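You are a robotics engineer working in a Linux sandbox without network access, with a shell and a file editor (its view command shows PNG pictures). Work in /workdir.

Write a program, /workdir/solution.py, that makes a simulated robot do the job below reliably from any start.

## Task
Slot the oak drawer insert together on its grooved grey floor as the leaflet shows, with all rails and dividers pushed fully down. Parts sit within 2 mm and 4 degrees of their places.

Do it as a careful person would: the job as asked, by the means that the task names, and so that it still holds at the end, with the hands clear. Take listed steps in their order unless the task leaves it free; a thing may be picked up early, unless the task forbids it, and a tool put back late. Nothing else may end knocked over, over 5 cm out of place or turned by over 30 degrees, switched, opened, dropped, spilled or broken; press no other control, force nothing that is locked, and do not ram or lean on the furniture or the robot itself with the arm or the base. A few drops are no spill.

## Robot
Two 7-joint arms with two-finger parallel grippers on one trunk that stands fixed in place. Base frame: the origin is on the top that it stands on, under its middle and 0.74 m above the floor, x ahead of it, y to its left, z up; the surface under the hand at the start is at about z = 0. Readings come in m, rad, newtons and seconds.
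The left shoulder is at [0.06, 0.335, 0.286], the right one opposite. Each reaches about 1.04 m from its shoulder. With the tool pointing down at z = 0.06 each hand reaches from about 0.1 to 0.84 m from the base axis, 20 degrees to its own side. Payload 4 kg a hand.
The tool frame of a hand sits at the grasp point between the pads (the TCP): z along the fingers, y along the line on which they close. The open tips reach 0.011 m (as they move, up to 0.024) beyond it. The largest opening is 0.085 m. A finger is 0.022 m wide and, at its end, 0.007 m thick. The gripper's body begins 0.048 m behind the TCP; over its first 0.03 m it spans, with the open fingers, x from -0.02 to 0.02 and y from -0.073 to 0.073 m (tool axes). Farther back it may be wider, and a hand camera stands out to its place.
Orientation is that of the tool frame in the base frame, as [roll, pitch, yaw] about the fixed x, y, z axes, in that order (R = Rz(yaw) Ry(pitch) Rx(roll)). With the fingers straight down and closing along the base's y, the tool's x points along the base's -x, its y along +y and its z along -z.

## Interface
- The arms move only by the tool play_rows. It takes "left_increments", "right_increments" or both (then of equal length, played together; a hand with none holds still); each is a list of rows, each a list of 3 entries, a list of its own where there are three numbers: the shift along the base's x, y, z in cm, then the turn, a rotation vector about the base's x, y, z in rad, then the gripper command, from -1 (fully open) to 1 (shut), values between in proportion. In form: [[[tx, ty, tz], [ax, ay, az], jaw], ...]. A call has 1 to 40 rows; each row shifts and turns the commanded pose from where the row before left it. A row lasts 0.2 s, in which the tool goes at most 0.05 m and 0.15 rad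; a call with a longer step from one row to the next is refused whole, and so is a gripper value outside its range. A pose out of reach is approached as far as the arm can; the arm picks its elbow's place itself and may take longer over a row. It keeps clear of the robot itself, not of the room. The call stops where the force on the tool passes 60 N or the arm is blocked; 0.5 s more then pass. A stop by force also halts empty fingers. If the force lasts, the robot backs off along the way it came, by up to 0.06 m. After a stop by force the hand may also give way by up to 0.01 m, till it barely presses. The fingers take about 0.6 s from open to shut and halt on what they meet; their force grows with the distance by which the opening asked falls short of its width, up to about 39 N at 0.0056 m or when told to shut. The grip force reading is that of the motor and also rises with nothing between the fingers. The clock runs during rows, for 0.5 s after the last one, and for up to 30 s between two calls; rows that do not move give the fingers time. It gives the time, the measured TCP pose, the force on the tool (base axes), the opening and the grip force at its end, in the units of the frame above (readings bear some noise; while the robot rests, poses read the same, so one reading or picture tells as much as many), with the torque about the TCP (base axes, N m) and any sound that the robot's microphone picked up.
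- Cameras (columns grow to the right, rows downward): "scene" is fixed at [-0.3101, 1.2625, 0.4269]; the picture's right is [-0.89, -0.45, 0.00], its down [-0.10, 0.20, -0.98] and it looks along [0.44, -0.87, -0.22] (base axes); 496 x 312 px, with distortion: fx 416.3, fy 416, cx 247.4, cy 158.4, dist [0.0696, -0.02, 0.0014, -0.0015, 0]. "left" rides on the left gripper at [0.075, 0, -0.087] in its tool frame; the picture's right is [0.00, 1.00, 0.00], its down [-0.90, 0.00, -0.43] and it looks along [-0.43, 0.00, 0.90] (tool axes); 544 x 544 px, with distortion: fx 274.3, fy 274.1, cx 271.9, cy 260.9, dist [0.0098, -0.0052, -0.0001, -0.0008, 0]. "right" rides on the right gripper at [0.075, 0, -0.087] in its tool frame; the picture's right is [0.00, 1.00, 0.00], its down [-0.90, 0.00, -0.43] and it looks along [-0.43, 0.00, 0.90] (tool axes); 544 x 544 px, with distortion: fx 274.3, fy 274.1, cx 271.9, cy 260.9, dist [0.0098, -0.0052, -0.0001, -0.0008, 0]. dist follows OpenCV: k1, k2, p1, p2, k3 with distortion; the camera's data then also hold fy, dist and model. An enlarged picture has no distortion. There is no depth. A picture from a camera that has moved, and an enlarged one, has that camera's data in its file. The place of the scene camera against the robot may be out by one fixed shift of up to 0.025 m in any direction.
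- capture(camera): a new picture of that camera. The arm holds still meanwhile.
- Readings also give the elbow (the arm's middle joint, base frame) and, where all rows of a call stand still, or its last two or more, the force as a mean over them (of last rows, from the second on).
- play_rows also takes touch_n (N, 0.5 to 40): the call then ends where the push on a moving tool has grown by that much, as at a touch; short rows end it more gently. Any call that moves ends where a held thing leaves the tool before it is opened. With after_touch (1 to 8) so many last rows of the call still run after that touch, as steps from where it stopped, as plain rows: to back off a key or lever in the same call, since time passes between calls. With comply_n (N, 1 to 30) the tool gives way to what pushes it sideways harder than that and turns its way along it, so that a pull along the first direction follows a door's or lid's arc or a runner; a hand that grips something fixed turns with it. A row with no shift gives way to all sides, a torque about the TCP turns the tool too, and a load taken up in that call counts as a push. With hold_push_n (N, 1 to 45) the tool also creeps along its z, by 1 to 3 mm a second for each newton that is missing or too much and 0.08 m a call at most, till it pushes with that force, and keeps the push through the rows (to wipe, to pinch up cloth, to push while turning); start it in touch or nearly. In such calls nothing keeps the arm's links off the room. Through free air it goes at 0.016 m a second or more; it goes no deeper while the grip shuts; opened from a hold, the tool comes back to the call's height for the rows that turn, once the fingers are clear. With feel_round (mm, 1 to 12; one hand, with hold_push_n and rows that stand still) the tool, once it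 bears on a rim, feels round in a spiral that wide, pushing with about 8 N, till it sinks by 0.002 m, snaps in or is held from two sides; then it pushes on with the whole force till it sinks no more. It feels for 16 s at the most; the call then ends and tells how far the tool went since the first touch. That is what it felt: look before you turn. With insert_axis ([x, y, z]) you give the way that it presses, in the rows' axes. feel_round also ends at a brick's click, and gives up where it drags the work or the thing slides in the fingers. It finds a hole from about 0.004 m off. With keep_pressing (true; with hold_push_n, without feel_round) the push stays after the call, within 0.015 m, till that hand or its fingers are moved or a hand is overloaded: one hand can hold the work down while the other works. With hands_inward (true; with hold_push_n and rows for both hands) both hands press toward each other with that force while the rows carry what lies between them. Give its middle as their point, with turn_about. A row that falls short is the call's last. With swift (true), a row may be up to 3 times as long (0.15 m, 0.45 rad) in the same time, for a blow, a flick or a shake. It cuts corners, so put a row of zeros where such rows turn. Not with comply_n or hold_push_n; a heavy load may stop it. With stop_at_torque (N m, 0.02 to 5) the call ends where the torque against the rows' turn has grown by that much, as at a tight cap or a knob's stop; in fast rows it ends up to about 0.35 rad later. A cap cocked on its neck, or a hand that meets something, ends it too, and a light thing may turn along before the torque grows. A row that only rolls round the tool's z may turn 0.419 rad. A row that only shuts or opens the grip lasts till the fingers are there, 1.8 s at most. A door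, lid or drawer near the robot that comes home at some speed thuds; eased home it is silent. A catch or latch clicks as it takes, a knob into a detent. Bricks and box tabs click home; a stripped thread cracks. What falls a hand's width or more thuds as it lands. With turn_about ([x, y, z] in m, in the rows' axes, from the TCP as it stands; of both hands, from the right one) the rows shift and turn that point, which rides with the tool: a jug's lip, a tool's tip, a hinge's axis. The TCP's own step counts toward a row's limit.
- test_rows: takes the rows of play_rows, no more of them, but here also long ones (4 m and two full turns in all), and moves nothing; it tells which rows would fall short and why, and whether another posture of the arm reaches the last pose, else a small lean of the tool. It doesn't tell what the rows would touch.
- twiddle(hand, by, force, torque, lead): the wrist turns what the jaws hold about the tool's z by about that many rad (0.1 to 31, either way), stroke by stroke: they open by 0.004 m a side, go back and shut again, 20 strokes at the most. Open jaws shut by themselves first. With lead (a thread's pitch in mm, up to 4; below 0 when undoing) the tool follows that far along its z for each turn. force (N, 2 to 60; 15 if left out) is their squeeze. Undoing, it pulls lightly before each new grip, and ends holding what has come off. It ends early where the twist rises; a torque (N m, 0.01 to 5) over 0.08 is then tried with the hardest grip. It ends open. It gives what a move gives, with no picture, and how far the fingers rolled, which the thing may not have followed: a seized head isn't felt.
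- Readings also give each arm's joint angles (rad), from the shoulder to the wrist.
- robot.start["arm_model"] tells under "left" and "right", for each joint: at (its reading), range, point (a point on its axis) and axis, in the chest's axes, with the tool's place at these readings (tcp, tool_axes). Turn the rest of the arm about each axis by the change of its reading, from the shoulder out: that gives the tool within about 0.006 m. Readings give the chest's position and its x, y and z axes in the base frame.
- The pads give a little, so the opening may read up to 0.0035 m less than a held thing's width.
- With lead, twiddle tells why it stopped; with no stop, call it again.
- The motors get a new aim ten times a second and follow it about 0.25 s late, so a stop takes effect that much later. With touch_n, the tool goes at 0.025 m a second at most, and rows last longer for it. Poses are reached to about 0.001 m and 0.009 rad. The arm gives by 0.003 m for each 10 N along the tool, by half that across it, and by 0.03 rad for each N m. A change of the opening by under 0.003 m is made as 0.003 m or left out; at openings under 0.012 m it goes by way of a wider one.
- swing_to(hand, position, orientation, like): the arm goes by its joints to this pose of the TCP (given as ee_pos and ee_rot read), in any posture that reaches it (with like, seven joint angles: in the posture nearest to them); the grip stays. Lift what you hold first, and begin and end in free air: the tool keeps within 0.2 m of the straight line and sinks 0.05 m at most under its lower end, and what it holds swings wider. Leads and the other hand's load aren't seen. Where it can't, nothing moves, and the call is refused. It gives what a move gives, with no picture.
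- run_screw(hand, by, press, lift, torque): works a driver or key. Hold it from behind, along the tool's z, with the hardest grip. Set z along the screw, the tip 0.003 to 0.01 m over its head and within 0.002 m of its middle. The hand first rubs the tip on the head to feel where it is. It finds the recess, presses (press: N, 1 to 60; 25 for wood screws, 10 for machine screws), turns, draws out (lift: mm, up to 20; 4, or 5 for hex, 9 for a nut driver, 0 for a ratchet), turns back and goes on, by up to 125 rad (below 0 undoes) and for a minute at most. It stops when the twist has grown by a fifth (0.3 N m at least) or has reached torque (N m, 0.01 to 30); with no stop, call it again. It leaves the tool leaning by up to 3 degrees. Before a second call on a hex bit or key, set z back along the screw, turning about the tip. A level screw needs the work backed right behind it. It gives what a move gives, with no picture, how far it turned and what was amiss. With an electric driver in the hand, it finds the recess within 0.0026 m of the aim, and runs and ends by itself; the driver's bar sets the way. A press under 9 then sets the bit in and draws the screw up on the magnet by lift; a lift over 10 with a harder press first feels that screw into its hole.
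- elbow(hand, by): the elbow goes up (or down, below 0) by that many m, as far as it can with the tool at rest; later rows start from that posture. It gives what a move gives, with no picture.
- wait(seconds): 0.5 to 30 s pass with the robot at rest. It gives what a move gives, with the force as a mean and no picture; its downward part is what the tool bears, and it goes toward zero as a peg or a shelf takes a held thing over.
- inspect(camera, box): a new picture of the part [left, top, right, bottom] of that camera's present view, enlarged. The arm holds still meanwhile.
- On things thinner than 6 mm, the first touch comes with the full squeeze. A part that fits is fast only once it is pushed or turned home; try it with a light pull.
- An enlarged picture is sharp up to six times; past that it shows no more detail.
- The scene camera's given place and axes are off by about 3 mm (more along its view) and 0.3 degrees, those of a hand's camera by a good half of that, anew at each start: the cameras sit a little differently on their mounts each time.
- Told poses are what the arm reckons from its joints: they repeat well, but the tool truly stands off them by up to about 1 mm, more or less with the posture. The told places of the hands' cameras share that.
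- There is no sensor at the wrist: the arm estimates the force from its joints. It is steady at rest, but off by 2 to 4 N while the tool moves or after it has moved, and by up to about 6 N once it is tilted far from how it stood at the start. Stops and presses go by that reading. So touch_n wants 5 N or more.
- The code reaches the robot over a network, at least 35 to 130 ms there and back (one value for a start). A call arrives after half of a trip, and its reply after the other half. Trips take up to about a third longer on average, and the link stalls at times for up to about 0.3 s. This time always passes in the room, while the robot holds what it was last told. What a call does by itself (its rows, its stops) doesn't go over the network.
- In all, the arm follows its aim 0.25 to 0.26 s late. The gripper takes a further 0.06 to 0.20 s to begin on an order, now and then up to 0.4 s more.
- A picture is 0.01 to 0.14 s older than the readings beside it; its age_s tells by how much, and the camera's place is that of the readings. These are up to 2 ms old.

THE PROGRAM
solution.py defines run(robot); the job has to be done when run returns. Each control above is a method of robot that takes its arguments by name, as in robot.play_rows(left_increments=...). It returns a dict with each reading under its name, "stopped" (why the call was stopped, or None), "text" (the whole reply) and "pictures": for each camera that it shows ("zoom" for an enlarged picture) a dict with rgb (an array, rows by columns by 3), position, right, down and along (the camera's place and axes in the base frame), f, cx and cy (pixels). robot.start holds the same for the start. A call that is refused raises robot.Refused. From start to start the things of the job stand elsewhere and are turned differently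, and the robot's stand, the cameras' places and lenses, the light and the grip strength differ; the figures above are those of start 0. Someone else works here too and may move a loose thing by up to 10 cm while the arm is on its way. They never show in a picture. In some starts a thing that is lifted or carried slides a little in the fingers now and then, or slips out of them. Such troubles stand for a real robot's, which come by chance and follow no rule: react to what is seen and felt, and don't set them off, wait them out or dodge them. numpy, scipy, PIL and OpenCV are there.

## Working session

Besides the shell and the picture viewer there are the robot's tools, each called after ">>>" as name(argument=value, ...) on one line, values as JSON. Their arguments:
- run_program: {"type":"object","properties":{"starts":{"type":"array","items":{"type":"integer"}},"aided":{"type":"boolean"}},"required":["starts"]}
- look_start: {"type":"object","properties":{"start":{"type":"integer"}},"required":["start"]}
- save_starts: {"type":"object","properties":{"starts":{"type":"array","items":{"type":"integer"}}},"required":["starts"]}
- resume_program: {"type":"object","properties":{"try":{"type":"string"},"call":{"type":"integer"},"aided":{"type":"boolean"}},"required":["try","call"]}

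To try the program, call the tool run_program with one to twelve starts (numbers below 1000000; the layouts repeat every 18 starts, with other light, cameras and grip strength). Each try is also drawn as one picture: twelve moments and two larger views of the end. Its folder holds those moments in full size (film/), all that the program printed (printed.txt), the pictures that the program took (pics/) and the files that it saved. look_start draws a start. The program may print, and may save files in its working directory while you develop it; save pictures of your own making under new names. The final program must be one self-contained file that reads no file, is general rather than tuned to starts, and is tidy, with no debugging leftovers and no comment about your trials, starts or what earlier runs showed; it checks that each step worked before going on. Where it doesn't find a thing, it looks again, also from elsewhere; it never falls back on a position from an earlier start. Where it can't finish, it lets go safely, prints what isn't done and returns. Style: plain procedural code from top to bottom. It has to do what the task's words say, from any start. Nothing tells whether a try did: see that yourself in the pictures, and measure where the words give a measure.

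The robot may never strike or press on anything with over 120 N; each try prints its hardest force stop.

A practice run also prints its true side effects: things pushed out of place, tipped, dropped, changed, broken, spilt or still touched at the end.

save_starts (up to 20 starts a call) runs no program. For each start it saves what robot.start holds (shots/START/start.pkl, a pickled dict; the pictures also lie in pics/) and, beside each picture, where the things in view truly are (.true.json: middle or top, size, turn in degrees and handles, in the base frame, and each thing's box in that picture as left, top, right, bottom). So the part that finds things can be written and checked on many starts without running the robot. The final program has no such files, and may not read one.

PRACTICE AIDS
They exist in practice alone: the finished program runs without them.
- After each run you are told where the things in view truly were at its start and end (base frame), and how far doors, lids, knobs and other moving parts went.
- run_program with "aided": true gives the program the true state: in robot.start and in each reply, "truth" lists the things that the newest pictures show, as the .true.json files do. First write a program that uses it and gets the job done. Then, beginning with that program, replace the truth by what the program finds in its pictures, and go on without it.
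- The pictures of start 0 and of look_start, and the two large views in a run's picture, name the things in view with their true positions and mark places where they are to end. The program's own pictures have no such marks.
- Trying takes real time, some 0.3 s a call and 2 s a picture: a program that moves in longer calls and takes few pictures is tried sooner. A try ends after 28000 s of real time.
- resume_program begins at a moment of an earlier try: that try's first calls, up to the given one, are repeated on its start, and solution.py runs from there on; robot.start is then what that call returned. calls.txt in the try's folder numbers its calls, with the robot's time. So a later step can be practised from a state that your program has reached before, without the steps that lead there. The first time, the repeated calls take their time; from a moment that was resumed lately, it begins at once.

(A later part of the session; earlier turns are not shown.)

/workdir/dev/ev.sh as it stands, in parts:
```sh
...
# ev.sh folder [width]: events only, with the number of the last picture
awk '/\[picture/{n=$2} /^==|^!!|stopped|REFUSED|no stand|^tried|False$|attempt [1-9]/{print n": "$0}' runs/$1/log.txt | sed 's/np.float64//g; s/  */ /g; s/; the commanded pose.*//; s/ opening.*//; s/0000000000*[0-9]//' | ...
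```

>>> run_program(starts=[78,79,80,81,82,83,84,85,86,87,88,89])

```text
start 78: the program ran to its end; ended at 709 s after 478 calls; force stops 0; side effects: none; picture: runs/022_start78/film.png
truly, at the start (base frame, m): grooved insert floor middle [0.288, 0.094, 0.006], turned 140.0 degrees; cross rail middle [0.505, -0.146, 0.034], turned -1.0 degrees; cross rail middle [0.504, -0.196, 0.034], turned -1.0 degrees; cross rail middle [0.504, -0.246, 0.034], turned -1.0 degrees; long rail middle [0.402, 0.527, 0.032], turned 2.0 degrees; long rail middle [0.404, 0.477, 0.032], turned 2.0 degrees; long rail middle [0.405, 0.427, 0.032], turned 2.0 degrees; long rail middle [0.407, 0.378, 0.032], turned 2.0 degrees; short dark divider middle [0.21, -0.126, 0.023], turned 164.0 degrees; short dark divider middle [0.271, -0.202, 0.023], turned 82.0 degrees; short dark divider middle [0.511, -0.303, 0.032], turned 81.0 degrees; short dark divider middle [0.418, -0.323, 0.032], turned -71.0 degrees; drawer insert leaflet middle [0.625, 0.115, 0.133], turned -90.0 degrees; cross rail board middle [0.459, -0.22, 0.009], turned -91.0 degrees; long rail board middle [0.405, 0.452, 0.009], turned -88.0 degrees; small carcass door middle [0.779, -0.061, 0.191], turned to 0.0 degrees (shut 0.0, open 100.0)
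truly, at the end (base frame, m): grooved insert floor middle [0.288, 0.095, 0.006], turned 139.0 degrees; cross rail middle [0.193, 0.177, 0.033], turned 49.0 degrees; cross rail middle [0.383, 0.014, 0.033], turned 49.0 degrees; cross rail middle [0.261, 0.118, 0.033], turned 49.0 degrees; long rail middle [0.268, 0.073, 0.035], turned 139.0 degrees; long rail middle [0.308, 0.118, 0.035], turned 140.0 degrees; long rail middle [0.229, 0.027, 0.035], turned 139.0 degrees; long rail middle [0.347, 0.164, 0.035], turned 139.0 degrees; short dark divider middle [0.38, 0.095, 0.035], turned -130.0 degrees; short dark divider middle [0.266, 0.193, 0.035], turned 49.0 degrees; short dark divider middle [0.302, 0.004, 0.035], turned -131.0 degrees; short dark divider middle [0.304, 0.082, 0.035], turned -131.0 degrees; long rail board middle [0.405, 0.453, 0.009], turned -88.0 degrees
truly, parts that move: small carcass door turns from 0 (shut) to 100 (open) degrees: 0 at the start, 0 to 0 on the way, 0 at the end; front right foot stem slides from 0 (shut) to 10 (open) mm: -0 at the start, -0 to -0 on the way, -0 at the end; front right foot turns from 0 (shut) to 720 (open) degrees: -0 at the start, -0 to -0 on the way, -0 at the end; right carcass side slides from 0 (shut) to 4 (open) mm: 3 at the start, 3 to 3 on the way, 3 at the end
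All rails and dividers are slotted in.

start 79: the program ran to its end; ended at 708 s after 498 calls; force stops 0; side effects: none; picture: runs/022_start79/film.png
truly, at the start (base frame, m): grooved insert floor middle [0.325, 0.063, 0.006], turned -93.0 degrees; cross rail middle [0.464, -0.229, 0.034], turned -6.0 degrees; cross rail middle [0.459, -0.278, 0.034], turned -6.0 degrees; cross rail middle [0.454, -0.328, 0.034], turned -6.0 degrees; long rail middle [0.296, 0.542, 0.015], turned 161.0 degrees; long rail middle [0.348, 0.429, 0.032], turned 2.0 degrees; long rail middle [0.349, 0.379, 0.032], turned 2.0 degrees; long rail middle [0.351, 0.329, 0.032], turned 2.0 degrees; short dark divider middle [0.25, -0.209, 0.029], turned 166.0 degrees; short dark divider middle [0.115, -0.048, 0.023], turned -153.0 degrees; short dark divider middle [0.248, -0.374, 0.032], turned -108.0 degrees; short dark divider middle [0.427, -0.387, 0.032], turned -106.0 degrees; drawer insert leaflet middle [0.575, 0.065, 0.133], turned -90.0 degrees; small carcass door middle [0.729, -0.111, 0.191], turned to 0.0 degrees (shut 0.0, open 100.0); long rail board middle [0.348, 0.404, 0.009], turned -88.0 degrees; cross rail board middle [0.411, -0.299, 0.009], turned -96.0 degrees
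truly, at the end (base frame, m): grooved insert floor middle [0.325, 0.063, 0.006], turned -93.0 degrees; cross rail middle [0.332, 0.188, 0.033], turned -3.0 degrees; cross rail middle [0.324, 0.028, 0.033], turned -3.0 degrees; cross rail middle [0.32, -0.062, 0.033], turned -3.0 degrees; long rail middle [0.236, 0.068, 0.035], turned -93.0 degrees; long rail middle [0.356, 0.061, 0.035], turned -93.0 degrees; long rail middle [0.296, 0.064, 0.035], turned -93.0 degrees; long rail middle [0.416, 0.058, 0.035], turned -93.0 degrees; short dark divider middle [0.389, 0.13, 0.035], turned 177.0 degrees; short dark divider middle [0.262, -0.014, 0.035], turned 177.0 degrees; short dark divider middle [0.327, 0.083, 0.035], turned 177.0 degrees; short dark divider middle [0.269, 0.136, 0.035], turned 177.0 degrees; long rail board middle [0.348, 0.404, 0.009], turned -88.0 degrees
truly, parts that move: small carcass door turns from 0 (shut) to 100 (open) degrees: 0 at the start, 0 to 0 on the way, 0 at the end; front right foot stem slides from 0 (shut) to 10 (open) mm: -0 at the start, -0 to -0 on the way, -0 at the end; front left foot turns from 0 (shut) to 720 (open) degrees: -0 at the start, -0 to -0 on the way, -0 at the end; front right foot turns from 0 (shut) to 720 (open) degrees: -0 at the start, -0 to -0 on the way, -0 at the end; right carcass side slides from 0 (shut) to 4 (open) mm: 3 at the start, 3 to 3 on the way, 3 at the end; front left foot stem slides from 0 (shut) to 10 (open) mm: -0 at the start, -0 to -0 on the way, -0 at the end; left carcass side slides from 0 (shut) to 4 (open) mm: -0 at the start, -0 to -0 on the way, -0 at the end
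All rails and dividers are slotted in.

start 80: the program ran to its end; ended at 738 s after 484 calls; force stops 0; side effects: none; picture: runs/022_start80/film.png
truly, at the start (base frame, m): grooved insert floor middle [0.385, 0.015, 0.006], turned -89.0 degrees; cross rail middle [0.518, -0.279, 0.034], turned -10.0 degrees; cross rail middle [0.51, -0.328, 0.034], turned -10.0 degrees; cross rail middle [0.501, -0.378, 0.034], turned -10.0 degrees; long rail middle [0.323, 0.496, 0.012], turned -156.0 degrees; long rail middle [0.409, 0.377, 0.032], turned 1.0 degrees; long rail middle [0.41, 0.327, 0.032], turned 1.0 degrees; long rail middle [0.3, 0.219, 0.023], turned 169.0 degrees; short dark divider middle [0.282, -0.165, 0.023], turned 160.0 degrees; short dark divider middle [0.317, -0.3, 0.032], turned 45.0 degrees; short dark divider middle [0.574, -0.419, 0.032], turned 174.0 degrees; short dark divider middle [0.483, -0.442, 0.032], turned 76.0 degrees; drawer insert leaflet middle [0.625, 0.015, 0.133], turned -90.0 degrees; cross rail board middle [0.461, -0.345, 0.009], turned -100.0 degrees; small carcass door middle [0.779, -0.161, 0.191], turned to 0.0 degrees (shut 0.0, open 100.0); front left foot middle [0.84, -0.01, 0.422], turned to -0.0 degrees (shut 0.0, open 720.0)
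truly, at the end (base frame, m): grooved insert floor middle [0.385, 0.015, 0.006], turned -89.0 degrees; cross rail middle [0.386, -0.02, 0.033], turned 1.0 degrees; cross rail middle [0.383, 0.14, 0.033], turned 1.0 degrees; cross rail middle [0.388, -0.11, 0.033], turned -179.0 degrees; long rail middle [0.475, 0.017, 0.035], turned -89.0 degrees; long rail middle [0.356, 0.015, 0.035], turned -89.0 degrees; long rail middle [0.295, 0.014, 0.035], turned -89.0 degrees; long rail middle [0.415, 0.016, 0.035], turned -89.0 degrees; short dark divider middle [0.328, -0.066, 0.035], turned -179.0 degrees; short dark divider middle [0.385, 0.036, 0.035], turned -179.0 degrees; short dark divider middle [0.324, 0.085, 0.035], turned -179.0 degrees; short dark divider middle [0.444, 0.087, 0.035], turned 1.0 degrees
truly, parts that move: small carcass door turns from 0 (shut) to 100 (open) degrees: 0 at the start, 0 to 0 on the way, 0 at the end; front left foot turns from 0 (shut) to 720 (open) degrees: -0 at the start, -0 to -0 on the way, -0 at the end; front right foot turns from 0 (shut) to 720 (open) degrees: -0 at the start, -0 to -0 on the way, -0 at the end; left carcass side slides from 0 (shut) to 4 (open) mm: -0 at the start, -0 to -0 on the way, -0 at the end
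All rails and dividers are slotted in.

start 81: the program ran to its end; ended at 1524 s after 833 calls; force stops 0; side effects: none; picture: runs/022_start81/film.png
truly, at the start (base frame, m): grooved insert floor middle [0.275, 0.067, 0.006], turned 13.0 degrees; cross rail middle [0.47, -0.19, 0.034], turned 0.0 degrees; cross rail middle [0.47, -0.24, 0.034], turned 0.0 degrees; cross rail middle [0.47, -0.29, 0.034], turned 0.0 degrees; long rail middle [0.405, 0.478, 0.032], turned 2.0 degrees; long rail middle [0.407, 0.429, 0.032], turned 2.0 degrees; long rail middle [0.409, 0.379, 0.032], turned 2.0 degrees; long rail middle [0.411, 0.329, 0.032], turned 2.0 degrees; short dark divider middle [0.116, -0.145, 0.023], turned -131.0 degrees; short dark divider middle [0.268, -0.115, 0.023], turned 163.0 degrees; short dark divider middle [0.349, -0.391, 0.023], turned -162.0 degrees; short dark divider middle [0.245, -0.348, 0.027], turned 27.0 degrees; drawer insert leaflet middle [0.625, 0.065, 0.133], turned -90.0 degrees; long rail board middle [0.408, 0.404, 0.009], turned -88.0 degrees; cross rail board middle [0.425, -0.265, 0.009], turned -90.0 degrees; small carcass door middle [0.779, -0.111, 0.191], turned to 0.0 degrees (shut 0.0, open 100.0)
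truly, at the end (base frame, m): grooved insert floor middle [0.275, 0.07, 0.006], turned 13.0 degrees; cross rail middle [0.396, 0.099, 0.033], turned -77.0 degrees; cross rail middle [0.153, 0.041, 0.033], turned 103.0 degrees; cross rail middle [0.308, 0.078, 0.033], turned 103.0 degrees; long rail middle [0.282, 0.041, 0.035], turned 13.0 degrees; long rail middle [0.267, 0.1, 0.035], turned 13.0 degrees; long rail middle [0.295, -0.018, 0.035], turned 13.0 degrees; long rail middle [0.254, 0.158, 0.035], turned 13.0 degrees; short dark divider middle [0.22, -0.004, 0.035], turned 103.0 degrees; short dark divider middle [0.366, 0.03, 0.035], turned -77.0 degrees; short dark divider middle [0.193, 0.113, 0.035], turned -77.0 degrees; short dark divider middle [0.255, 0.065, 0.035], turned -77.0 degrees; long rail board middle [0.408, 0.404, 0.009], turned -88.0 degrees
truly, parts that move: small carcass door turns from 0 (shut) to 100 (open) degrees: 0 at the start, 0 to 0 on the way, 0 at the end; front right foot stem slides from 0 (shut) to 10 (open) mm: -0 at the start, -0 to -0 on the way, -0 at the end; front right foot turns from 0 (shut) to 720 (open) degrees: -0 at the start, -0 to -0 on the way, -0 at the end; front left foot stem slides from 0 (shut) to 10 (open) mm: -0 at the start, -0 to -0 on the way, -0 at the end; front left foot turns from 0 (shut) to 720 (open) degrees: -0 at the start, -0 to -0 on the way, -0 at the end
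Trouble: a cross rail slipped out of the fingers.
Trouble: a long rail slipped out of the fingers.
Trouble: a divider slipped out of the fingers.
Trouble: a divider has slid too far in the fingers.
Trouble: a divider was not set down flat.
Trouble: a divider slipped out of the fingers.
Trouble: a divider has slid too far in the fingers.
All rails and dividers are slotted in.

start 82: the program ran to its end; ended at 692 s after 487 calls; force stops 0; side effects: none; picture: runs/022_start82/film.png
truly, at the start (base frame, m): grooved insert floor middle [0.274, 0.025, 0.006], turned -35.0 degrees; cross rail middle [0.47, -0.24, 0.034], turned 0.0 degrees; cross rail middle [0.47, -0.29, 0.034], turned 0.0 degrees; cross rail middle [0.47, -0.34, 0.034], turned 0.0 degrees; long rail middle [0.425, 0.42, 0.032], turned 0.0 degrees; long rail middle [0.425, 0.37, 0.032], turned 0.0 degrees; long rail middle [0.425, 0.32, 0.032], turned 0.0 degrees; long rail middle [0.474, 0.345, 0.032], turned -180.0 degrees; short dark divider middle [0.291, -0.194, 0.023], turned 176.0 degrees; short dark divider middle [0.171, -0.139, 0.023], turned 122.0 degrees; short dark divider middle [0.384, -0.444, 0.027], turned 110.0 degrees; short dark divider middle [0.527, -0.377, 0.032], turned -179.0 degrees; cross rail board middle [0.425, -0.315, 0.009], turned -90.0 degrees; small carcass door middle [0.779, -0.161, 0.191], turned to 0.0 degrees (shut 0.0, open 100.0); drawer insert leaflet middle [0.625, 0.015, 0.133], turned -90.0 degrees; long rail board middle [0.425, 0.345, 0.009], turned -90.0 degrees
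truly, at the end (base frame, m): grooved insert floor middle [0.274, 0.025, 0.006], turned -35.0 degrees; cross rail middle [0.303, 0.004, 0.033], turned 55.0 degrees; cross rail middle [0.376, -0.047, 0.033], turned 55.0 degrees; cross rail middle [0.172, 0.096, 0.033], turned 55.0 degrees; long rail middle [0.257, 0.0, 0.035], turned -35.0 degrees; long rail middle [0.222, -0.049, 0.035], turned -35.0 degrees; long rail middle [0.326, 0.098, 0.035], turned -35.0 degrees; long rail middle [0.291, 0.049, 0.035], turned -35.0 degrees; short dark divider middle [0.305, -0.071, 0.035], turned -125.0 degrees; short dark divider middle [0.257, 0.036, 0.035], turned 55.0 degrees; short dark divider middle [0.251, 0.114, 0.035], turned -125.0 degrees; short dark divider middle [0.182, 0.016, 0.035], turned -125.0 degrees
truly, parts that move: small carcass door turns from 0 (shut) to 100 (open) degrees: 0 at the start, 0 to 0 on the way, 0 at the end; front right foot stem slides from 0 (shut) to 10 (open) mm: -0 at the start, -0 to -0 on the way, -0 at the end; front right foot turns from 0 (shut) to 720 (open) degrees: -0 at the start, -0 to -0 on the way, -0 at the end; left carcass side slides from 0 (shut) to 4 (open) mm: -0 at the start, -0 to -0 on the way, -0 at the end; right carcass side slides from 0 (shut) to 4 (open) mm: 3 at the start, 3 to 3 on the way, 3 at the end
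All rails and dividers are slotted in.

start 83: the program ran to its end; ended at 1010 s after 608 calls; force stops 0; side effects: none; picture: runs/022_start83/film.png
truly, at the start (base frame, m): grooved insert floor middle [0.335, 0.065, 0.006], turned -89.0 degrees; cross rail middle [0.407, -0.215, 0.034], turned 6.0 degrees; cross rail middle [0.413, -0.265, 0.034], turned 6.0 degrees; cross rail middle [0.418, -0.315, 0.034], turned 6.0 degrees; long rail middle [0.464, 0.55, 0.012], turned -17.0 degrees; long rail middle [0.393, 0.428, 0.032], turned 2.0 degrees; long rail middle [0.394, 0.378, 0.032], turned 2.0 degrees; long rail middle [0.316, 0.299, 0.032], turned 168.0 degrees; short dark divider middle [0.269, -0.118, 0.023], turned 152.0 degrees; short dark divider middle [0.143, -0.038, 0.023], turned -100.0 degrees; short dark divider middle [0.372, -0.379, 0.032], turned 83.0 degrees; short dark divider middle [0.221, -0.375, 0.032], turned 35.0 degrees; drawer insert leaflet middle [0.575, 0.065, 0.133], turned -90.0 degrees; small carcass door middle [0.729, -0.111, 0.191], turned to 0.0 degrees (shut 0.0, open 100.0); cross rail board middle [0.37, -0.294, 0.009], turned -84.0 degrees; long rail board middle [0.393, 0.403, 0.009], turned -88.0 degrees
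truly, at the end (base frame, m): grooved insert floor middle [0.336, 0.064, 0.006], turned -89.0 degrees; cross rail middle [0.339, -0.061, 0.033], turned 1.0 degrees; cross rail middle [0.335, 0.189, 0.033], turned -179.0 degrees; cross rail middle [0.337, 0.029, 0.033], turned -179.0 degrees; long rail middle [0.427, 0.065, 0.035], turned -89.0 degrees; long rail middle [0.367, 0.064, 0.035], turned -89.0 degrees; long rail middle [0.307, 0.064, 0.035], turned -89.0 degrees; long rail middle [0.247, 0.063, 0.035], turned -89.0 degrees; short dark divider middle [0.337, 0.084, 0.035], turned -179.0 degrees; short dark divider middle [0.395, 0.135, 0.035], turned -179.0 degrees; short dark divider middle [0.275, 0.133, 0.035], turned -179.0 degrees; short dark divider middle [0.278, -0.016, 0.035], turned 1.0 degrees; long rail board middle [0.394, 0.404, 0.009], turned -88.0 degrees
truly, parts that move: small carcass door turns from 0 (shut) to 100 (open) degrees: 0 at the start, 0 to 0 on the way, 0 at the end; front right foot turns from 0 (shut) to 720 (open) degrees: -0 at the start, -0 to -0 on the way, -0 at the end; front left foot turns from 0 (shut) to 720 (open) degrees: -0 at the start, -0 to -0 on the way, -0 at the end; right carcass side slides from 0 (shut) to 4 (open) mm: 3 at the start, 3 to 3 on the way, 3 at the end
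Trouble: a long rail slipped out of the fingers.
Trouble: a long rail slipped out of the fingers.
All rails and dividers are slotted in.

start 84: the program ran to its end; ended at 852 s after 545 calls; force stops 0; side effects: none; picture: runs/022_start84/film.png
truly, at the start (base frame, m): grooved insert floor middle [0.301, 0.047, 0.006], turned -133.0 degrees; cross rail middle [0.453, -0.235, 0.034], turned 6.0 degrees; cross rail middle [0.459, -0.285, 0.034], turned 6.0 degrees; cross rail middle [0.464, -0.335, 0.034], turned 6.0 degrees; long rail middle [0.425, 0.47, 0.032], turned 0.0 degrees; long rail middle [0.425, 0.42, 0.032], turned 0.0 degrees; long rail middle [0.425, 0.37, 0.032], turned 0.0 degrees; long rail middle [0.425, 0.32, 0.032], turned 0.0 degrees; short dark divider middle [0.183, -0.137, 0.023], turned -18.0 degrees; short dark divider middle [0.11, -0.216, 0.023], turned -63.0 degrees; short dark divider middle [0.237, -0.397, 0.006], turned -69.0 degrees; short dark divider middle [0.463, -0.152, 0.023], turned 7.0 degrees; drawer insert leaflet middle [0.626, 0.052, 0.133], turned -92.0 degrees; cross rail board middle [0.416, -0.314, 0.009], turned -84.0 degrees; long rail board middle [0.425, 0.395, 0.009], turned -90.0 degrees; small carcass door middle [0.779, -0.111, 0.191], turned to 0.0 degrees (shut 0.0, open 100.0)
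truly, at the end (base frame, m): grooved insert floor middle [0.302, 0.046, 0.006], turned -133.0 degrees; cross rail middle [0.217, -0.046, 0.033], turned -43.0 degrees; cross rail middle [0.387, 0.138, 0.033], turned -43.0 degrees; cross rail middle [0.278, 0.021, 0.033], turned 137.0 degrees; long rail middle [0.324, 0.026, 0.035], turned -133.0 degrees; long rail middle [0.28, 0.066, 0.035], turned -133.0 degrees; long rail middle [0.368, -0.014, 0.035], turned -133.0 degrees; long rail middle [0.236, 0.107, 0.035], turned -133.0 degrees; short dark divider middle [0.305, 0.139, 0.035], turned -43.0 degrees; short dark divider middle [0.316, 0.061, 0.035], turned 137.0 degrees; short dark divider middle [0.204, 0.028, 0.035], turned -43.0 degrees; short dark divider middle [0.394, 0.057, 0.035], turned 138.0 degrees; long rail board middle [0.425, 0.395, 0.009], turned -90.0 degrees
truly, parts that move: small carcass door turns from 0 (shut) to 100 (open) degrees: 0 at the start, 0 to 0 on the way, 0 at the end; front right foot stem slides from 0 (shut) to 10 (open) mm: -0 at the start, -0 to -0 on the way, -0 at the end; front right foot turns from 0 (shut) to 720 (open) degrees: -0 at the start, -0 to -0 on the way, -0 at the end; left carcass side slides from 0 (shut) to 4 (open) mm: -0 at the start, -0 to -0 on the way, -0 at the end
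Trouble: a divider slipped out of the fingers.
All rails and dividers are slotted in.

start 85: the program ran to its end; ended at 736 s after 507 calls; force stops 0; side effects: none; picture: runs/022_start85/film.png
truly, at the start (base frame, m): grooved insert floor middle [0.293, 0.068, 0.006], turned -96.0 degrees; cross rail middle [0.445, -0.203, 0.034], turned 1.0 degrees; cross rail middle [0.446, -0.253, 0.034], turned 1.0 degrees; cross rail middle [0.447, -0.303, 0.034], turned 1.0 degrees; long rail middle [0.434, 0.497, 0.032], turned -176.0 degrees; long rail middle [0.375, 0.42, 0.032], turned 0.0 degrees; long rail middle [0.375, 0.37, 0.032], turned 0.0 degrees; long rail middle [0.375, 0.32, 0.032], turned 0.0 degrees; short dark divider middle [0.27, -0.155, 0.027], turned -102.0 degrees; short dark divider middle [0.084, -0.132, 0.023], turned -148.0 degrees; short dark divider middle [0.331, -0.42, 0.006], turned -149.0 degrees; short dark divider middle [0.424, -0.377, 0.032], turned -143.0 degrees; small carcass door middle [0.729, -0.111, 0.191], turned to 0.0 degrees (shut 0.0, open 100.0); cross rail board middle [0.402, -0.279, 0.009], turned -89.0 degrees; front right foot middle [0.79, -0.26, 0.422], turned to -0.0 degrees (shut 0.0, open 720.0); drawer insert leaflet middle [0.558, 0.061, 0.133], turned -92.0 degrees
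truly, at the end (base frame, m): grooved insert floor middle [0.293, 0.068, 0.006], turned -96.0 degrees; cross rail middle [0.279, -0.056, 0.033], turned -6.0 degrees; cross rail middle [0.306, 0.192, 0.033], turned -6.0 degrees; cross rail middle [0.289, 0.033, 0.033], turned 174.0 degrees; long rail middle [0.323, 0.064, 0.035], turned -96.0 degrees; long rail middle [0.263, 0.071, 0.035], turned -96.0 degrees; long rail middle [0.382, 0.058, 0.035], turned -96.0 degrees; long rail middle [0.203, 0.078, 0.035], turned -96.0 degrees; short dark divider middle [0.295, 0.087, 0.035], turned 174.0 degrees; short dark divider middle [0.36, 0.131, 0.035], turned -6.0 degrees; short dark divider middle [0.224, -0.006, 0.035], turned 174.0 degrees; short dark divider middle [0.24, 0.144, 0.035], turned -6.0 degrees; long rail board middle [0.375, 0.395, 0.009], turned -90.0 degrees
truly, parts that move: small carcass door turns from 0 (shut) to 100 (open) degrees: 0 at the start, 0 to 0 on the way, 0 at the end; front right foot turns from 0 (shut) to 720 (open) degrees: -0 at the start, -0 to -0 on the way, -0 at the end; front left foot turns from 0 (shut) to 720 (open) degrees: -0 at the start, -0 to -0 on the way, -0 at the end; left carcass side slides from 0 (shut) to 4 (open) mm: -0 at the start, -0 to -0 on the way, -0 at the end
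All rails and dividers are slotted in.

start 86: the program ran to its end; ended at 788 s after 505 calls; force stops 0; side effects: none; picture: runs/022_start86/film.png
truly, at the start (base frame, m): grooved insert floor middle [0.258, 0.092, 0.006], turned 26.0 degrees; cross rail middle [0.42, -0.19, 0.034], turned 0.0 degrees; cross rail middle [0.42, -0.24, 0.034], turned 0.0 degrees; cross rail middle [0.42, -0.29, 0.034], turned 0.0 degrees; long rail middle [0.441, 0.545, 0.006], turned 4.0 degrees; long rail middle [0.375, 0.42, 0.032], turned 0.0 degrees; long rail middle [0.375, 0.37, 0.032], turned 0.0 degrees; long rail middle [0.375, 0.32, 0.032], turned 0.0 degrees; short dark divider middle [0.145, -0.146, 0.023], turned -80.0 degrees; short dark divider middle [0.209, -0.122, 0.023], turned -87.0 degrees; short dark divider middle [0.181, -0.298, 0.006], turned -58.0 degrees; short dark divider middle [0.332, -0.394, 0.027], turned -94.0 degrees; drawer insert leaflet middle [0.575, 0.065, 0.133], turned -90.0 degrees; long rail board middle [0.375, 0.395, 0.009], turned -90.0 degrees; cross rail board middle [0.375, -0.265, 0.009], turned -90.0 degrees; small carcass door middle [0.729, -0.111, 0.191], turned to 0.0 degrees (shut 0.0, open 100.0)
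truly, at the end (base frame, m): grooved insert floor middle [0.258, 0.092, 0.006], turned 26.0 degrees; cross rail middle [0.29, 0.107, 0.033], turned 116.0 degrees; cross rail middle [0.37, 0.148, 0.033], turned 116.0 degrees; cross rail middle [0.146, 0.036, 0.033], turned -64.0 degrees; long rail middle [0.218, 0.173, 0.035], turned 27.0 degrees; long rail middle [0.271, 0.065, 0.035], turned 27.0 degrees; long rail middle [0.298, 0.011, 0.035], turned 26.0 degrees; long rail middle [0.245, 0.119, 0.035], turned 26.0 degrees; short dark divider middle [0.357, 0.074, 0.035], turned -63.0 degrees; short dark divider middle [0.222, 0.007, 0.035], turned -64.0 degrees; short dark divider middle [0.241, 0.083, 0.035], turned 116.0 degrees; short dark divider middle [0.169, 0.114, 0.035], turned -64.0 degrees; long rail board middle [0.375, 0.395, 0.009], turned -90.0 degrees
truly, parts that move: small carcass door turns from 0 (shut) to 100 (open) degrees: 0 at the start, 0 to 0 on the way, 0 at the end
All rails and dividers are slotted in.

start 87: the program ran to its end; ended at 800 s after 495 calls; force stops 0; side effects: none; picture: runs/022_start87/film.png
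truly, at the start (base frame, m): grooved insert floor middle [0.304, 0.163, 0.006], turned -87.0 degrees; cross rail middle [0.42, -0.14, 0.034], turned 0.0 degrees; cross rail middle [0.42, -0.19, 0.034], turned 0.0 degrees; cross rail middle [0.42, -0.24, 0.034], turned 0.0 degrees; long rail middle [0.368, 0.531, 0.032], turned 4.0 degrees; long rail middle [0.371, 0.481, 0.032], turned 4.0 degrees; long rail middle [0.311, 0.59, 0.006], turned 2.0 degrees; long rail middle [0.378, 0.381, 0.032], turned 4.0 degrees; short dark divider middle [0.191, -0.033, 0.023], turned 18.0 degrees; short dark divider middle [0.263, -0.117, 0.032], turned 164.0 degrees; short dark divider middle [0.368, -0.343, 0.023], turned 178.0 degrees; short dark divider middle [0.184, -0.204, 0.006], turned -115.0 degrees; drawer insert leaflet middle [0.575, 0.115, 0.133], turned -90.0 degrees; long rail board middle [0.373, 0.456, 0.009], turned -86.0 degrees; cross rail board middle [0.375, -0.215, 0.009], turned -90.0 degrees; small carcass door middle [0.729, -0.061, 0.191], turned to 0.0 degrees (shut 0.0, open 100.0)
truly, at the end (base frame, m): grooved insert floor middle [0.304, 0.162, 0.006], turned -87.0 degrees; cross rail middle [0.305, 0.127, 0.033], turned -177.0 degrees; cross rail middle [0.297, 0.287, 0.033], turned 3.0 degrees; cross rail middle [0.31, 0.038, 0.033], turned -177.0 degrees; long rail middle [0.333, 0.164, 0.035], turned -87.0 degrees; long rail middle [0.393, 0.167, 0.035], turned -87.0 degrees; long rail middle [0.213, 0.158, 0.035], turned -87.0 degrees; long rail middle [0.273, 0.161, 0.035], turned -87.0 degrees; short dark divider middle [0.239, 0.229, 0.035], turned -177.0 degrees; short dark divider middle [0.36, 0.236, 0.035], turned -177.0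 degrees; short dark divider middle [0.302, 0.182, 0.035], turned 3.0 degrees; short dark divider middle [0.247, 0.079, 0.035], turned 3.0 degrees; long rail board middle [0.373, 0.456, 0.009], turned -86.0 degrees
truly, parts that move: small carcass door turns from 0 (shut) to 100 (open) degrees: 0 at the start, 0 to 0 on the way, 0 at the end; front left foot turns from 0 (shut) to 720 (open) degrees: -0 at the start, -0 to -0 on the way, -0 at the end; front right foot turns from 0 (shut) to 720 (open) degrees: -0 at the start, -0 to -0 on the way, -0 at the end; front right foot stem slides from 0 (shut) to 10 (open) mm: -0 at the start, -0 to -0 on the way, -0 at the end; right carcass side slides from 0 (shut) to 4 (open) mm: 3 at the start, 3 to 3 on the way, 3 at the end
All rails and dividers are slotted in.

start 88: the program ran to its end; ended at 731 s after 497 calls; force stops 0; side effects: none; picture: runs/022_start88/film.png
truly, at the start (base frame, m): grooved insert floor middle [0.327, 0.111, 0.006], turned -96.0 degrees; cross rail middle [0.447, -0.219, 0.034], turned 11.0 degrees; cross rail middle [0.456, -0.268, 0.034], turned 11.0 degrees; cross rail middle [0.466, -0.317, 0.034], turned 11.0 degrees; long rail middle [0.437, 0.553, 0.011], turned -166.0 degrees; long rail middle [0.386, 0.428, 0.032], turned 1.0 degrees; long rail middle [0.387, 0.378, 0.032], turned 1.0 degrees; long rail middle [0.388, 0.328, 0.032], turned 1.0 degrees; short dark divider middle [0.209, -0.054, 0.023], turned -62.0 degrees; short dark divider middle [0.527, -0.385, 0.032], turned -72.0 degrees; short dark divider middle [0.385, -0.387, 0.032], turned 36.0 degrees; drawer insert leaflet middle [0.576, 0.063, 0.133], turned -88.0 degrees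; small carcass door middle [0.729, -0.111, 0.191], turned to 0.0 degrees (shut 0.0, open 100.0); long rail board middle [0.387, 0.403, 0.009], turned -89.0 degrees; front left foot middle [0.79, 0.04, 0.422], turned to -0.0 degrees (shut 0.0, open 720.0); cross rail board middle [0.417, -0.301, 0.009], turned -79.0 degrees
truly, at the end (base frame, m): grooved insert floor middle [0.325, 0.11, 0.006], turned -96.0 degrees; cross rail middle [0.321, 0.075, 0.033], turned -6.0 degrees; cross rail middle [0.338, 0.234, 0.033], turned -6.0 degrees; cross rail middle [0.312, -0.015, 0.033], turned 174.0 degrees; long rail middle [0.235, 0.12, 0.035], turned -96.0 degrees; long rail middle [0.355, 0.106, 0.035], turned -96.0 degrees; long rail middle [0.296, 0.113, 0.035], turned -96.0 degrees; long rail middle [0.414, 0.1, 0.035], turned -96.0 degrees; short dark divider middle [0.327, 0.129, 0.035], turned -6.0 degrees; short dark divider middle [0.257, 0.037, 0.035], turned -6.0 degrees; short dark divider middle [0.392, 0.172, 0.035], turned -6.0 degrees; short dark divider middle [0.272, 0.186, 0.035], turned -6.0 degrees; long rail board middle [0.387, 0.403, 0.009], turned -89.0 degrees
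truly, parts that move: small carcass door turns from 0 (shut) to 100 (open) degrees: 0 at the start, 0 to 0 on the way, 0 at the end; front left foot turns from 0 (shut) to 720 (open) degrees: -0 at the start, -0 to -0 on the way, -0 at the end; front right foot turns from 0 (shut) to 720 (open) degrees: -0 at the start, -0 to -0 on the way, -0 at the end; right carcass side slides from 0 (shut) to 4 (open) mm: 3 at the start, 3 to 3 on the way, 3 at the end
All rails and dividers are slotted in.

start 89: the program ran to its end; ended at 716 s after 471 calls; force stops 0; side effects: none; picture: runs/022_start89/film.png
truly, at the start (base frame, m): grooved insert floor middle [0.253, 0.118, 0.006], turned -167.0 degrees; cross rail middle [0.424, -0.202, 0.034], turned 2.0 degrees; cross rail middle [0.426, -0.252, 0.034], turned 2.0 degrees; cross rail middle [0.428, -0.302, 0.034], turned 2.0 degrees; long rail middle [0.408, 0.52, 0.03], turned -150.0 degrees; long rail middle [0.375, 0.42, 0.032], turned 0.0 degrees; long rail middle [0.45, 0.391, 0.032], turned 0.0 degrees; long rail middle [0.375, 0.32, 0.032], turned 0.0 degrees; short dark divider middle [0.225, -0.234, 0.032], turned -153.0 degrees; short dark divider middle [0.203, -0.089, 0.023], turned 24.0 degrees; short dark divider middle [0.482, -0.378, 0.032], turned 172.0 degrees; short dark divider middle [0.296, -0.364, 0.032], turned -118.0 degrees; drawer insert leaflet middle [0.575, 0.065, 0.133], turned -90.0 degrees; long rail board middle [0.375, 0.395, 0.009], turned -90.0 degrees; cross rail board middle [0.382, -0.278, 0.009], turned -88.0 degrees; small carcass door middle [0.729, -0.111, 0.191], turned to 0.0 degrees (shut 0.0, open 100.0)
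truly, at the end (base frame, m): grooved insert floor middle [0.253, 0.118, 0.006], turned -167.0 degrees; cross rail middle [0.219, 0.109, 0.033], turned -77.0 degrees; cross rail middle [0.375, 0.144, 0.033], turned -77.0 degrees; cross rail middle [0.131, 0.09, 0.033], turned 103.0 degrees; long rail middle [0.259, 0.087, 0.035], turned -167.0 degrees; long rail middle [0.233, 0.205, 0.035], turned -167.0 degrees; long rail middle [0.272, 0.029, 0.035], turned -167.0 degrees; long rail middle [0.246, 0.146, 0.035], turned -167.0 degrees; short dark divider middle [0.334, 0.073, 0.035], turned -78.0 degrees; short dark divider middle [0.272, 0.121, 0.035], turned 103.0 degrees; short dark divider middle [0.308, 0.191, 0.035], turned -78.0 degrees; short dark divider middle [0.161, 0.158, 0.035], turned 102.0 degrees; long rail board middle [0.375, 0.395, 0.009], turned -90.0 degrees
truly, parts that move: small carcass door turns from 0 (shut) to 100 (open) degrees: 0 at the start, 0 to 0 on the way, 0 at the end; left carcass side slides from 0 (shut) to 4 (open) mm: -0 at the start, -0 to -0 on the way, -0 at the end
All rails and dividers are slotted in.
```

```bash
cd /workdir && cat > dev/end022.py <<'EOF'
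import numpy as np
# floor; 3 cross; 4 long; 4 dividers: x y z(mm) turn, copied from the reply of run 022
D={
78:"288 95 6 139|193 177 33 49|383 14 33 49|261 118 33 49|268 73 35 139|308 118 35 140|229 27 35 139|347 164 35 139|380 95 35 -130|266 193 35 49|302 4 35 -131|304 82 35 -131",
79:"325 63 6 -93|332 188 33 -3|324 28 33 -3|320 -62 33 -3|236 68 35 -93|356 61 35 -93|296 64 35 -93|416 58 35 -93|389 130 35 177|262 -14 35 177|327 83 35 177|269 136 35 177",
80:"385 15 6 -89|386 -20 33 1|383 140 33 1|388 -110 33 -179|475 17 35 -89|356 15 35 -89|295 14 35 -89|415 16 35 -89|328 -66 35 -179|385 36 35 -179|324 85 35 -179|444 87 35 1",
81:"275 70 6 13|396 99 33 -77|153 41 33 103|308 78 33 103|282 41 35 13|267 100 35 13|295 -18 35 13|254 158 35 13|220 -4 35 103|366 30 35 -77|193 113 35 -77|255 65 35 -77",
82:"274 25 6 -35|303 4 33 55|376 -47 33 55|172 96 33 55|257 0 35 -35|222 -49 35 -35|326 98 35 -35|291 49 35 -35|305 -71 35 -125|257 36 35 55|251 114 35 -125|182 16 35 -125",
83:"336 64 6 -89|339 -61 33 1|335 189 33 -179|337 29 33 -179|427 65 35 -89|367 64 35 -89|307 64 35 -89|247 63 35 -89|337 84 35 -179|395 135 35 -179|275 133 35 -179|278 -16 35 1",
84:"302 46 6 -133|217 -46 33 -43|387 138 33 -43|278 21 33 137|324 26 35 -133|280 66 35 -133|368 -14 35 -133|236 107 35 -133|305 139 35 -43|316 61 35 137|204 28 35 -43|394 57 35 138",
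85:"293 68 6 -96|279 -56 33 -6|306 192 33 -6|289 33 33 174|323 64 35 -96|263 71 35 -96|382 58 35 -96|203 78 35 -96|295 87 35 174|360 131 35 -6|224 -6 35 174|240 144 35 -6",
86:"258 92 6 26|290 107 33 116|370 148 33 116|146 36 33 -64|218 173 35 27|271 65 35 27|298 11 35 26|245 119 35 26|357 74 35 -63|222 7 35 -64|241 83 35 116|169 114 35 -64",
87:"304 162 6 -87|305 127 33 -177|297 287 33 3|310 38 33 -177|333 164 35 -87|393 167 35 -87|213 158 35 -87|273 161 35 -87|239 229 35 -177|360 236 35 -177|302 182 35 3|247 79 35 3",
88:"325 110 6 -96|321 75 33 -6|338 234 33 -6|312 -15 33 174|235 120 35 -96|355 106 35 -96|296 113 35 -96|414 100 35 -96|327 129 35 -6|257 37 35 -6|392 172 35 -6|272 186 35 -6",
89:"253 118 6 -167|219 109 33 -77|375 144 33 -77|131 90 33 103|259 87 35 -167|233 205 35 -167|272 29 35 -167|246 146 35 -167|334 73 35 -78|272 121 35 103|308 191 35 -78|161 158 35 102"}
G=[[(-125,0),(35,0),(125,0)],[(0,y) for y in(-90,-30,30,90)],[(-70,60),(-70,-60),(-20,0),(80,-60)]]
for s,t in D.items():
    a=np.array([r.split() for r in t.split('|')],float); f=a[0]; out=[]
    for dy in [0]+list(np.arange(-.5,.51,.05)):   # told turn is rounded to whole degrees
        th=np.radians(f[3]+dy); R=np.array([[np.cos(th),-np.sin(th)],[np.sin(th),np.cos(th)]])
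        loc=(a[1:,:2]-f[:2])@R; err=[]; ok=True
        for g,p in zip(G,(loc[:3],loc[3:7],loc[7:])):
            d=np.linalg.norm(p[:,None]-np.array(g),axis=2); ok&=len(set(d.argmin(1)))==len(g); err+=list(d.min(1))
        out.append((np.sum(np.square(err)),max(err),ok))
    ang=np.abs((a[1:,3]-f[3]-np.array([90]*3+[0]*4+[90]*4)+90)%180-90).max()
    print(s,'all places filled',out[0][2],'| worst mm as told %.1f, with floor turn unrounded %.1f'%(out[0][1],min(out)[1]),'| worst deg',ang,'| heights',sorted(set(a[1:4,2])),sorted(set(a[4:,2])))
EOF
python3 dev/end022.py | sed 's/np.float64//g'; cmp solution.py runs/022_start78/solution.py && echo same-as-tried
```

```text
78 all places filled True | worst mm as told 1.2, with floor turn unrounded 0.9 | worst deg 1.0 | heights [(33.0)] [(35.0)]
79 all places filled True | worst mm as told 1.6, with floor turn unrounded 1.2 | worst deg 0.0 | heights [(33.0)] [(35.0)]
80 all places filled True | worst mm as told 1.6, with floor turn unrounded 1.5 | worst deg 0.0 | heights [(33.0)] [(35.0)]
81 all places filled True | worst mm as told 1.5, with floor turn unrounded 1.4 | worst deg 0.0 | heights [(33.0)] [(35.0)]
82 all places filled True | worst mm as told 1.0, with floor turn unrounded 0.9 | worst deg 0.0 | heights [(33.0)] [(35.0)]
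83 all places filled True | worst mm as told 1.3, with floor turn unrounded 1.3 | worst deg 0.0 | heights [(33.0)] [(35.0)]
84 all places filled True | worst mm as told 1.4, with floor turn unrounded 1.0 | worst deg 1.0 | heights [(33.0)] [(35.0)]
85 all places filled True | worst mm as told 1.2, with floor turn unrounded 1.2 | worst deg 0.0 | heights [(33.0)] [(35.0)]
86 all places filled True | worst mm as told 1.3, with floor turn unrounded 0.9 | worst deg 1.0 | heights [(33.0)] [(35.0)]
87 all places filled True | worst mm as told 1.4, with floor turn unrounded 1.4 | worst deg 0.0 | heights [(33.0)] [(35.0)]
88 all places filled True | worst mm as told 1.3, with floor turn unrounded 1.2 | worst deg 0.0 | heights [(33.0)] [(35.0)]
89 all places filled True | worst mm as told 2.4, with floor turn unrounded 1.8 | worst deg 1.0 | heights [(33.0)] [(35.0)]
same-as-tried
```

View /workdir/runs/022_start81/film.png

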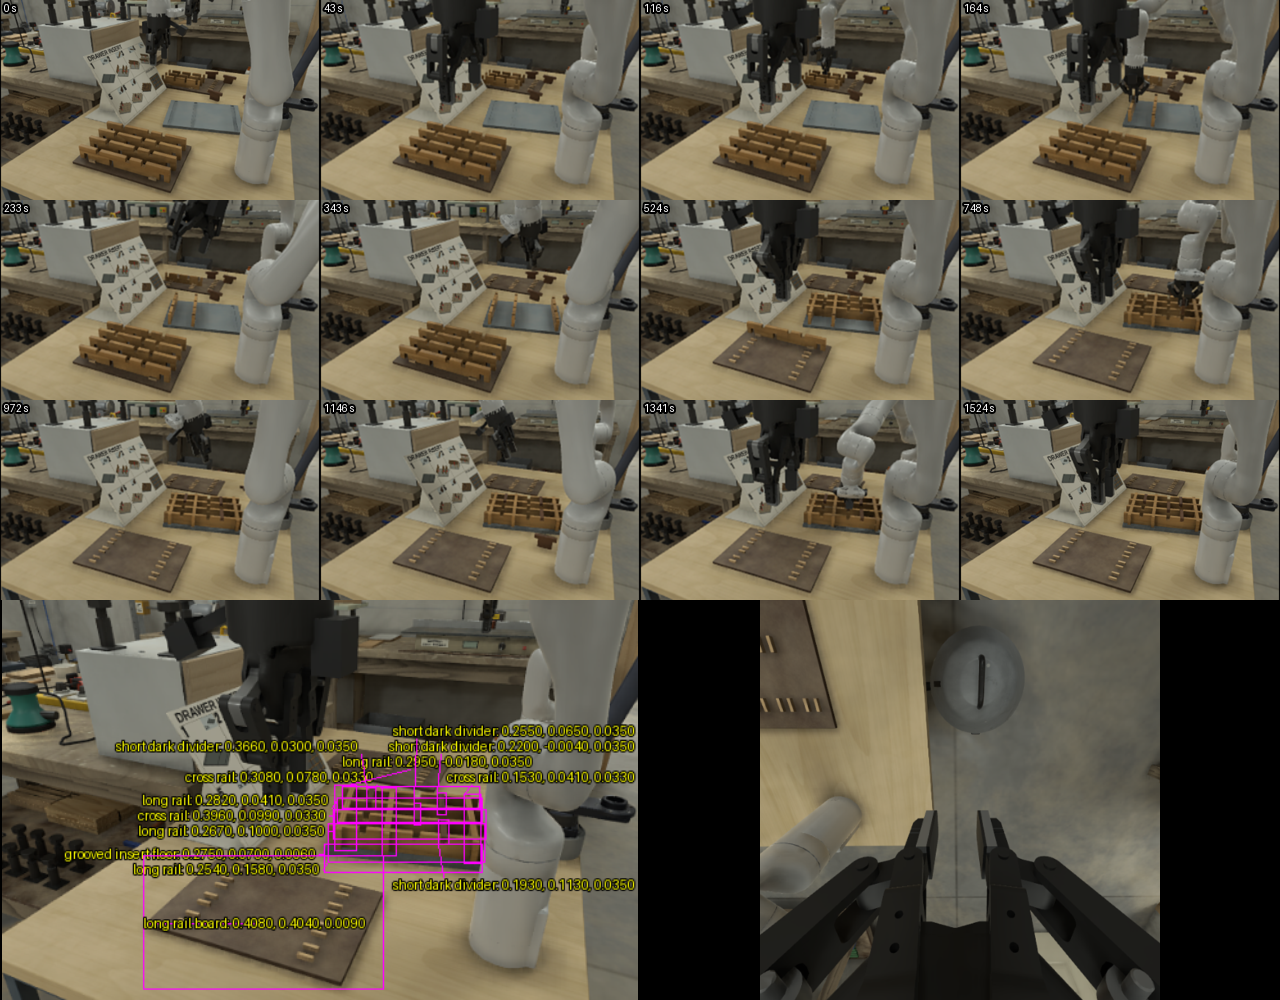

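```bash
cd /workdir && python3 - <<'EOF'
import numpy as np
src=open('dev/end022.py').read().split('for s,t in D.items()')[0]; exec(src)
np.set_printoptions(precision=1,suppress=True)
for s in (89,80,81):
    a=np.array([r.split() for r in D[s].split('|')],float); f=a[0]
    best=None
    for dy in np.arange(-.5,.51,.05):
        th=np.radians(f[3]+dy); R=np.array([[np.cos(th),-np.sin(th)],[np.sin(th),np.cos(th)]])
        loc=(a[1:,:2]-f[:2])@R; P=np.array(sum(G,[]),float)
        idx=[ (o+np.linalg.norm(l-np.array(g),axis=1).argmin()) for g,o,ls in zip(G,(0,3,7),(loc[:3],loc[3:7],loc[7:])) for l in ls]
        e=loc-P[idx]
        if best is None or (e**2).sum()<best[0]: best=((e**2).sum(),dy,e,P[idx])
    print(s,'dy',round(best[1],2),'mean',best[2].mean(0)); print(np.c_[best[3],best[2]].T)
EOF
ls runs/022_start89/pics | tail -12; cat runs/022_start89/pics/$(ls runs/022_start89/pics | grep json | tail -1); tail -12 runs/022_start89/calls.txt | cut -c1-120; cat src/55_insert.py; grep -n "def check_seats" -A40 src/65_survey.py
```

```text
89 dy -0.5 mean [0.6 1.1]
[[  35.  -125.   125.     0.     0.     0.     0.   -70.   -20.   -70.
    80. ]
 [   0.     0.     0.    30.   -90.    90.   -30.    60.     0.   -60.
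   -60. ]
 [   0.1    0.3    0.2    0.9    0.7    0.7    0.8    0.7    0.8    0.5
     1.2]
 [   1.4    1.     0.9    1.6    0.7    1.     1.1    1.5    1.2    0.6
     1. ]]
80 dy 0.1 mean [-0.5  0.5]
[[  35.  -125.   125.     0.     0.     0.     0.    80.   -20.   -70.
   -70. ]
 [   0.     0.     0.    90.   -30.   -90.    30.   -60.     0.   -60.
    60. ]
 [   0.    -0.     0.    -0.3   -0.6   -0.7   -0.4   -0.1   -1.    -1.2
    -0.9]
 [   0.3    0.4    0.6    0.     1.    -0.     0.     1.5    0.4    0.4
     0.4]]
81 dy 0.2 mean [-0.5  0.3]
[[ 125.  -125.    35.     0.     0.     0.     0.   -70.    80.   -70.
   -20. ]
 [   0.     0.     0.   -30.    30.   -90.    90.   -60.   -60.    60.
     0. ]
 [  -0.6   -0.4   -1.     0.2   -0.9   -0.6   -0.4   -0.4   -0.5   -0.
    -0.6]
 [   0.6   -0.4    0.3    0.2    1.    -0.2    0.5    0.5    0.3    0.6
    -0.3]]
478_zoom.json
478_zoom.png
480_zoom.json
480_zoom.png
504_zoom.json
504_zoom.png
509_zoom.json
509_zoom.png
511_zoom.json
511_zoom.png
513_zoom.json
513_zoom.png
{"position": [0.3307, 0.269, 0.3364], "right": [0.7088, -0.6884, 0.1539], "down": [-0.5506, -0.4037, 0.7306], "along": [-0.4409, -0.6026, -0.6652], "f": 415.3, "cx": 271.2, "cy": 394.0, "age_s": 0.049}460 694.2 s play_rows
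461 695.0 s play_rows
462 695.1 s inspect
463 696.7 s play_rows
464 698.3 s play_rows
465 703.7 s swing_to
466 703.8 s inspect
467 707.3 s swing_to
468 707.4 s inspect
469 709.6 s swing_to
470 709.7 s inspect
471 716.3 s swing_to


# ---------------------------------------------------------------- the insert

# The leaflet's steps. A place is a kind of part and its middle (mm) in the floor's frame.
STEPS = [[("cross rail", x, 0) for x in GROOVES],
         [("long rail", 0, 30), ("long rail", 0, -30)],
         [("long rail", 0, 90), ("long rail", 0, -90)],
         [("divider", -70, 60), ("divider", -70, -60)],
         [("divider", -20, 0), ("divider", 80, -60)]]
BEARER = {"cross rail": "floor", "long rail": "cross rail", "divider": "long rail"}
ENTRY = {"cross rail": 0.004, "long rail": 0.045, "divider": 0.045}
TURNINGS = {"cross rail": (0, 2), "long rail": (0,), "divider": (0, 2)}
FIRM = np.array([0.0001] * 3 + [0.0005] * 3)
IN_SLOT = np.array([0.0006, 0.0006, 0.0002, 0.004, 0.001, 0.004])
ON_TRIAL = np.array([0.002, 0.002, 0.004, 0.02, 0.03, 0.01])


def place_pose(place):
    """A seated part's pose in the floor's frame: all top edges lie level with each other."""
    kind, x, y = place
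    return pose([x / 1000, y / 1000, 0.051 - SHAPES[kind]["half"][2]],
                Z * (0 if kind == "long rail" else np.pi / 2))


def assembly(cell, give=IN_SLOT):
    """The floor and the parts that have been slotted in, each right at its place."""
    floor = dict(cell["floor"], give=FIRM)
    return [floor] + [dict(thing_of(place[0], floor["frame"] @ place_pose(place)),
                           give=give, place=place) for place in cell["seated"]]


def unseat(cell, part):
    """Counts a part of the assembly as loose again, so that it will be taken out."""
    del cell["seated"][part["place"]]
    cell["loose"].append(thing_of(part["kind"], part["frame"]))


def scenery(cell):
    return (assembly(cell) if cell["floor"] else []) + cell["loose"] + cell["fixed"]


def landmarks(things):
    """Those of the things whose shapes are known exactly."""
    return of_kind(things, *PARTS, "floor", "cross rack", "long rack")


def seat_among(group, place):
    """A place's pose as set by the notches of the fitted rails that are to bear the part."""
    nominal, half = group[0]["frame"] @ place_pose(place), SHAPES[place[0]]["half"]
    spans, shifts = [], []
    for rail in group[1:]:
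        relative = inverse(place_pose(place)) @ place_pose(rail["place"])
        crossing = np.array([relative[0, 3], 0, half[2]])
        if rail["kind"] == BEARER[place[0]] and abs(crossing[0]) < half[0]:
            spans.append(crossing[0])
            astray = inverse(nominal) @ rail["frame"] @ inverse(relative)
            shifts.append(carry(astray, crossing) - crossing)
    if len(spans) < 2:
        return nominal
    along, across, _ = np.transpose(shifts)
    yaw, side = np.polyfit(spans, across, 1)
    return nominal @ pose([along.mean(), side, 0], yaw * Z)


def sits_at(floor, part, place):
    """Whether the part lies within 2 mm of the place and is fully down at both ends."""
    if part["kind"] != place[0]:
        return False
    nominal, half = floor["frame"] @ place_pose(place), part["shape"]["half"]
    ends = np.array([[-half[0], 0, half[2]], [half[0], 0, half[2]]])
    misses = [carry(inverse(nominal @ HALF_TURNS[k]) @ part["frame"], ends) - ends
              for k in TURNINGS[place[0]]]
    return any(np.linalg.norm(miss.mean(0)) < 0.002 and np.abs(miss).max() < 0.0025
               for miss in misses)


def share_of(views, things, others):
    """The share of edges that the pictures bear out, over several things."""
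    shares, lengths = np.transpose([match(views, thing, things + others) for thing in things])
    return shares @ lengths / lengths.sum()
117:def check_seats(cell):
118-    """Measures the newly slotted parts; one that is not down is loose again."""
119-    views = insert_views(cell)
120-    require(len(views) > 1, "the insert could not be looked at")
121-    others = cell["loose"] + cell["fixed"]
122-    group = assembly(cell)
123-    fit(views, group, others, (4, 3, 2), AIM_GIVE)
124-    for part in group[1:]:
125-        part["give"] = ON_TRIAL
126-    fit(views, group, others, (4, 3, 2, 1.5, 1, 1), VIEW_GIVE)
127-    require(match(views, group[0], group + others)[0] > 0.5, "the floor has been moved")
128-    for part in group[1:]:
129-        place = part["place"]
130-        share = match(views, part, group + others)[0]
131-        note("   seat", place, diff(part["frame"], group[0]["frame"] @ place_pose(place)), round(share, 2), sits_at(group[0], part, place))  # DEV
132-        if share < 0.45:
133-            del cell["seated"][place]
134-            raise RuntimeError(f"a {part['kind']} is not at its place")
135-        if sits_at(group[0], part, place):
136-            cell["seated"][place] = True
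137-        elif not cell["seated"][place]:
138-            unseat(cell, part)
```

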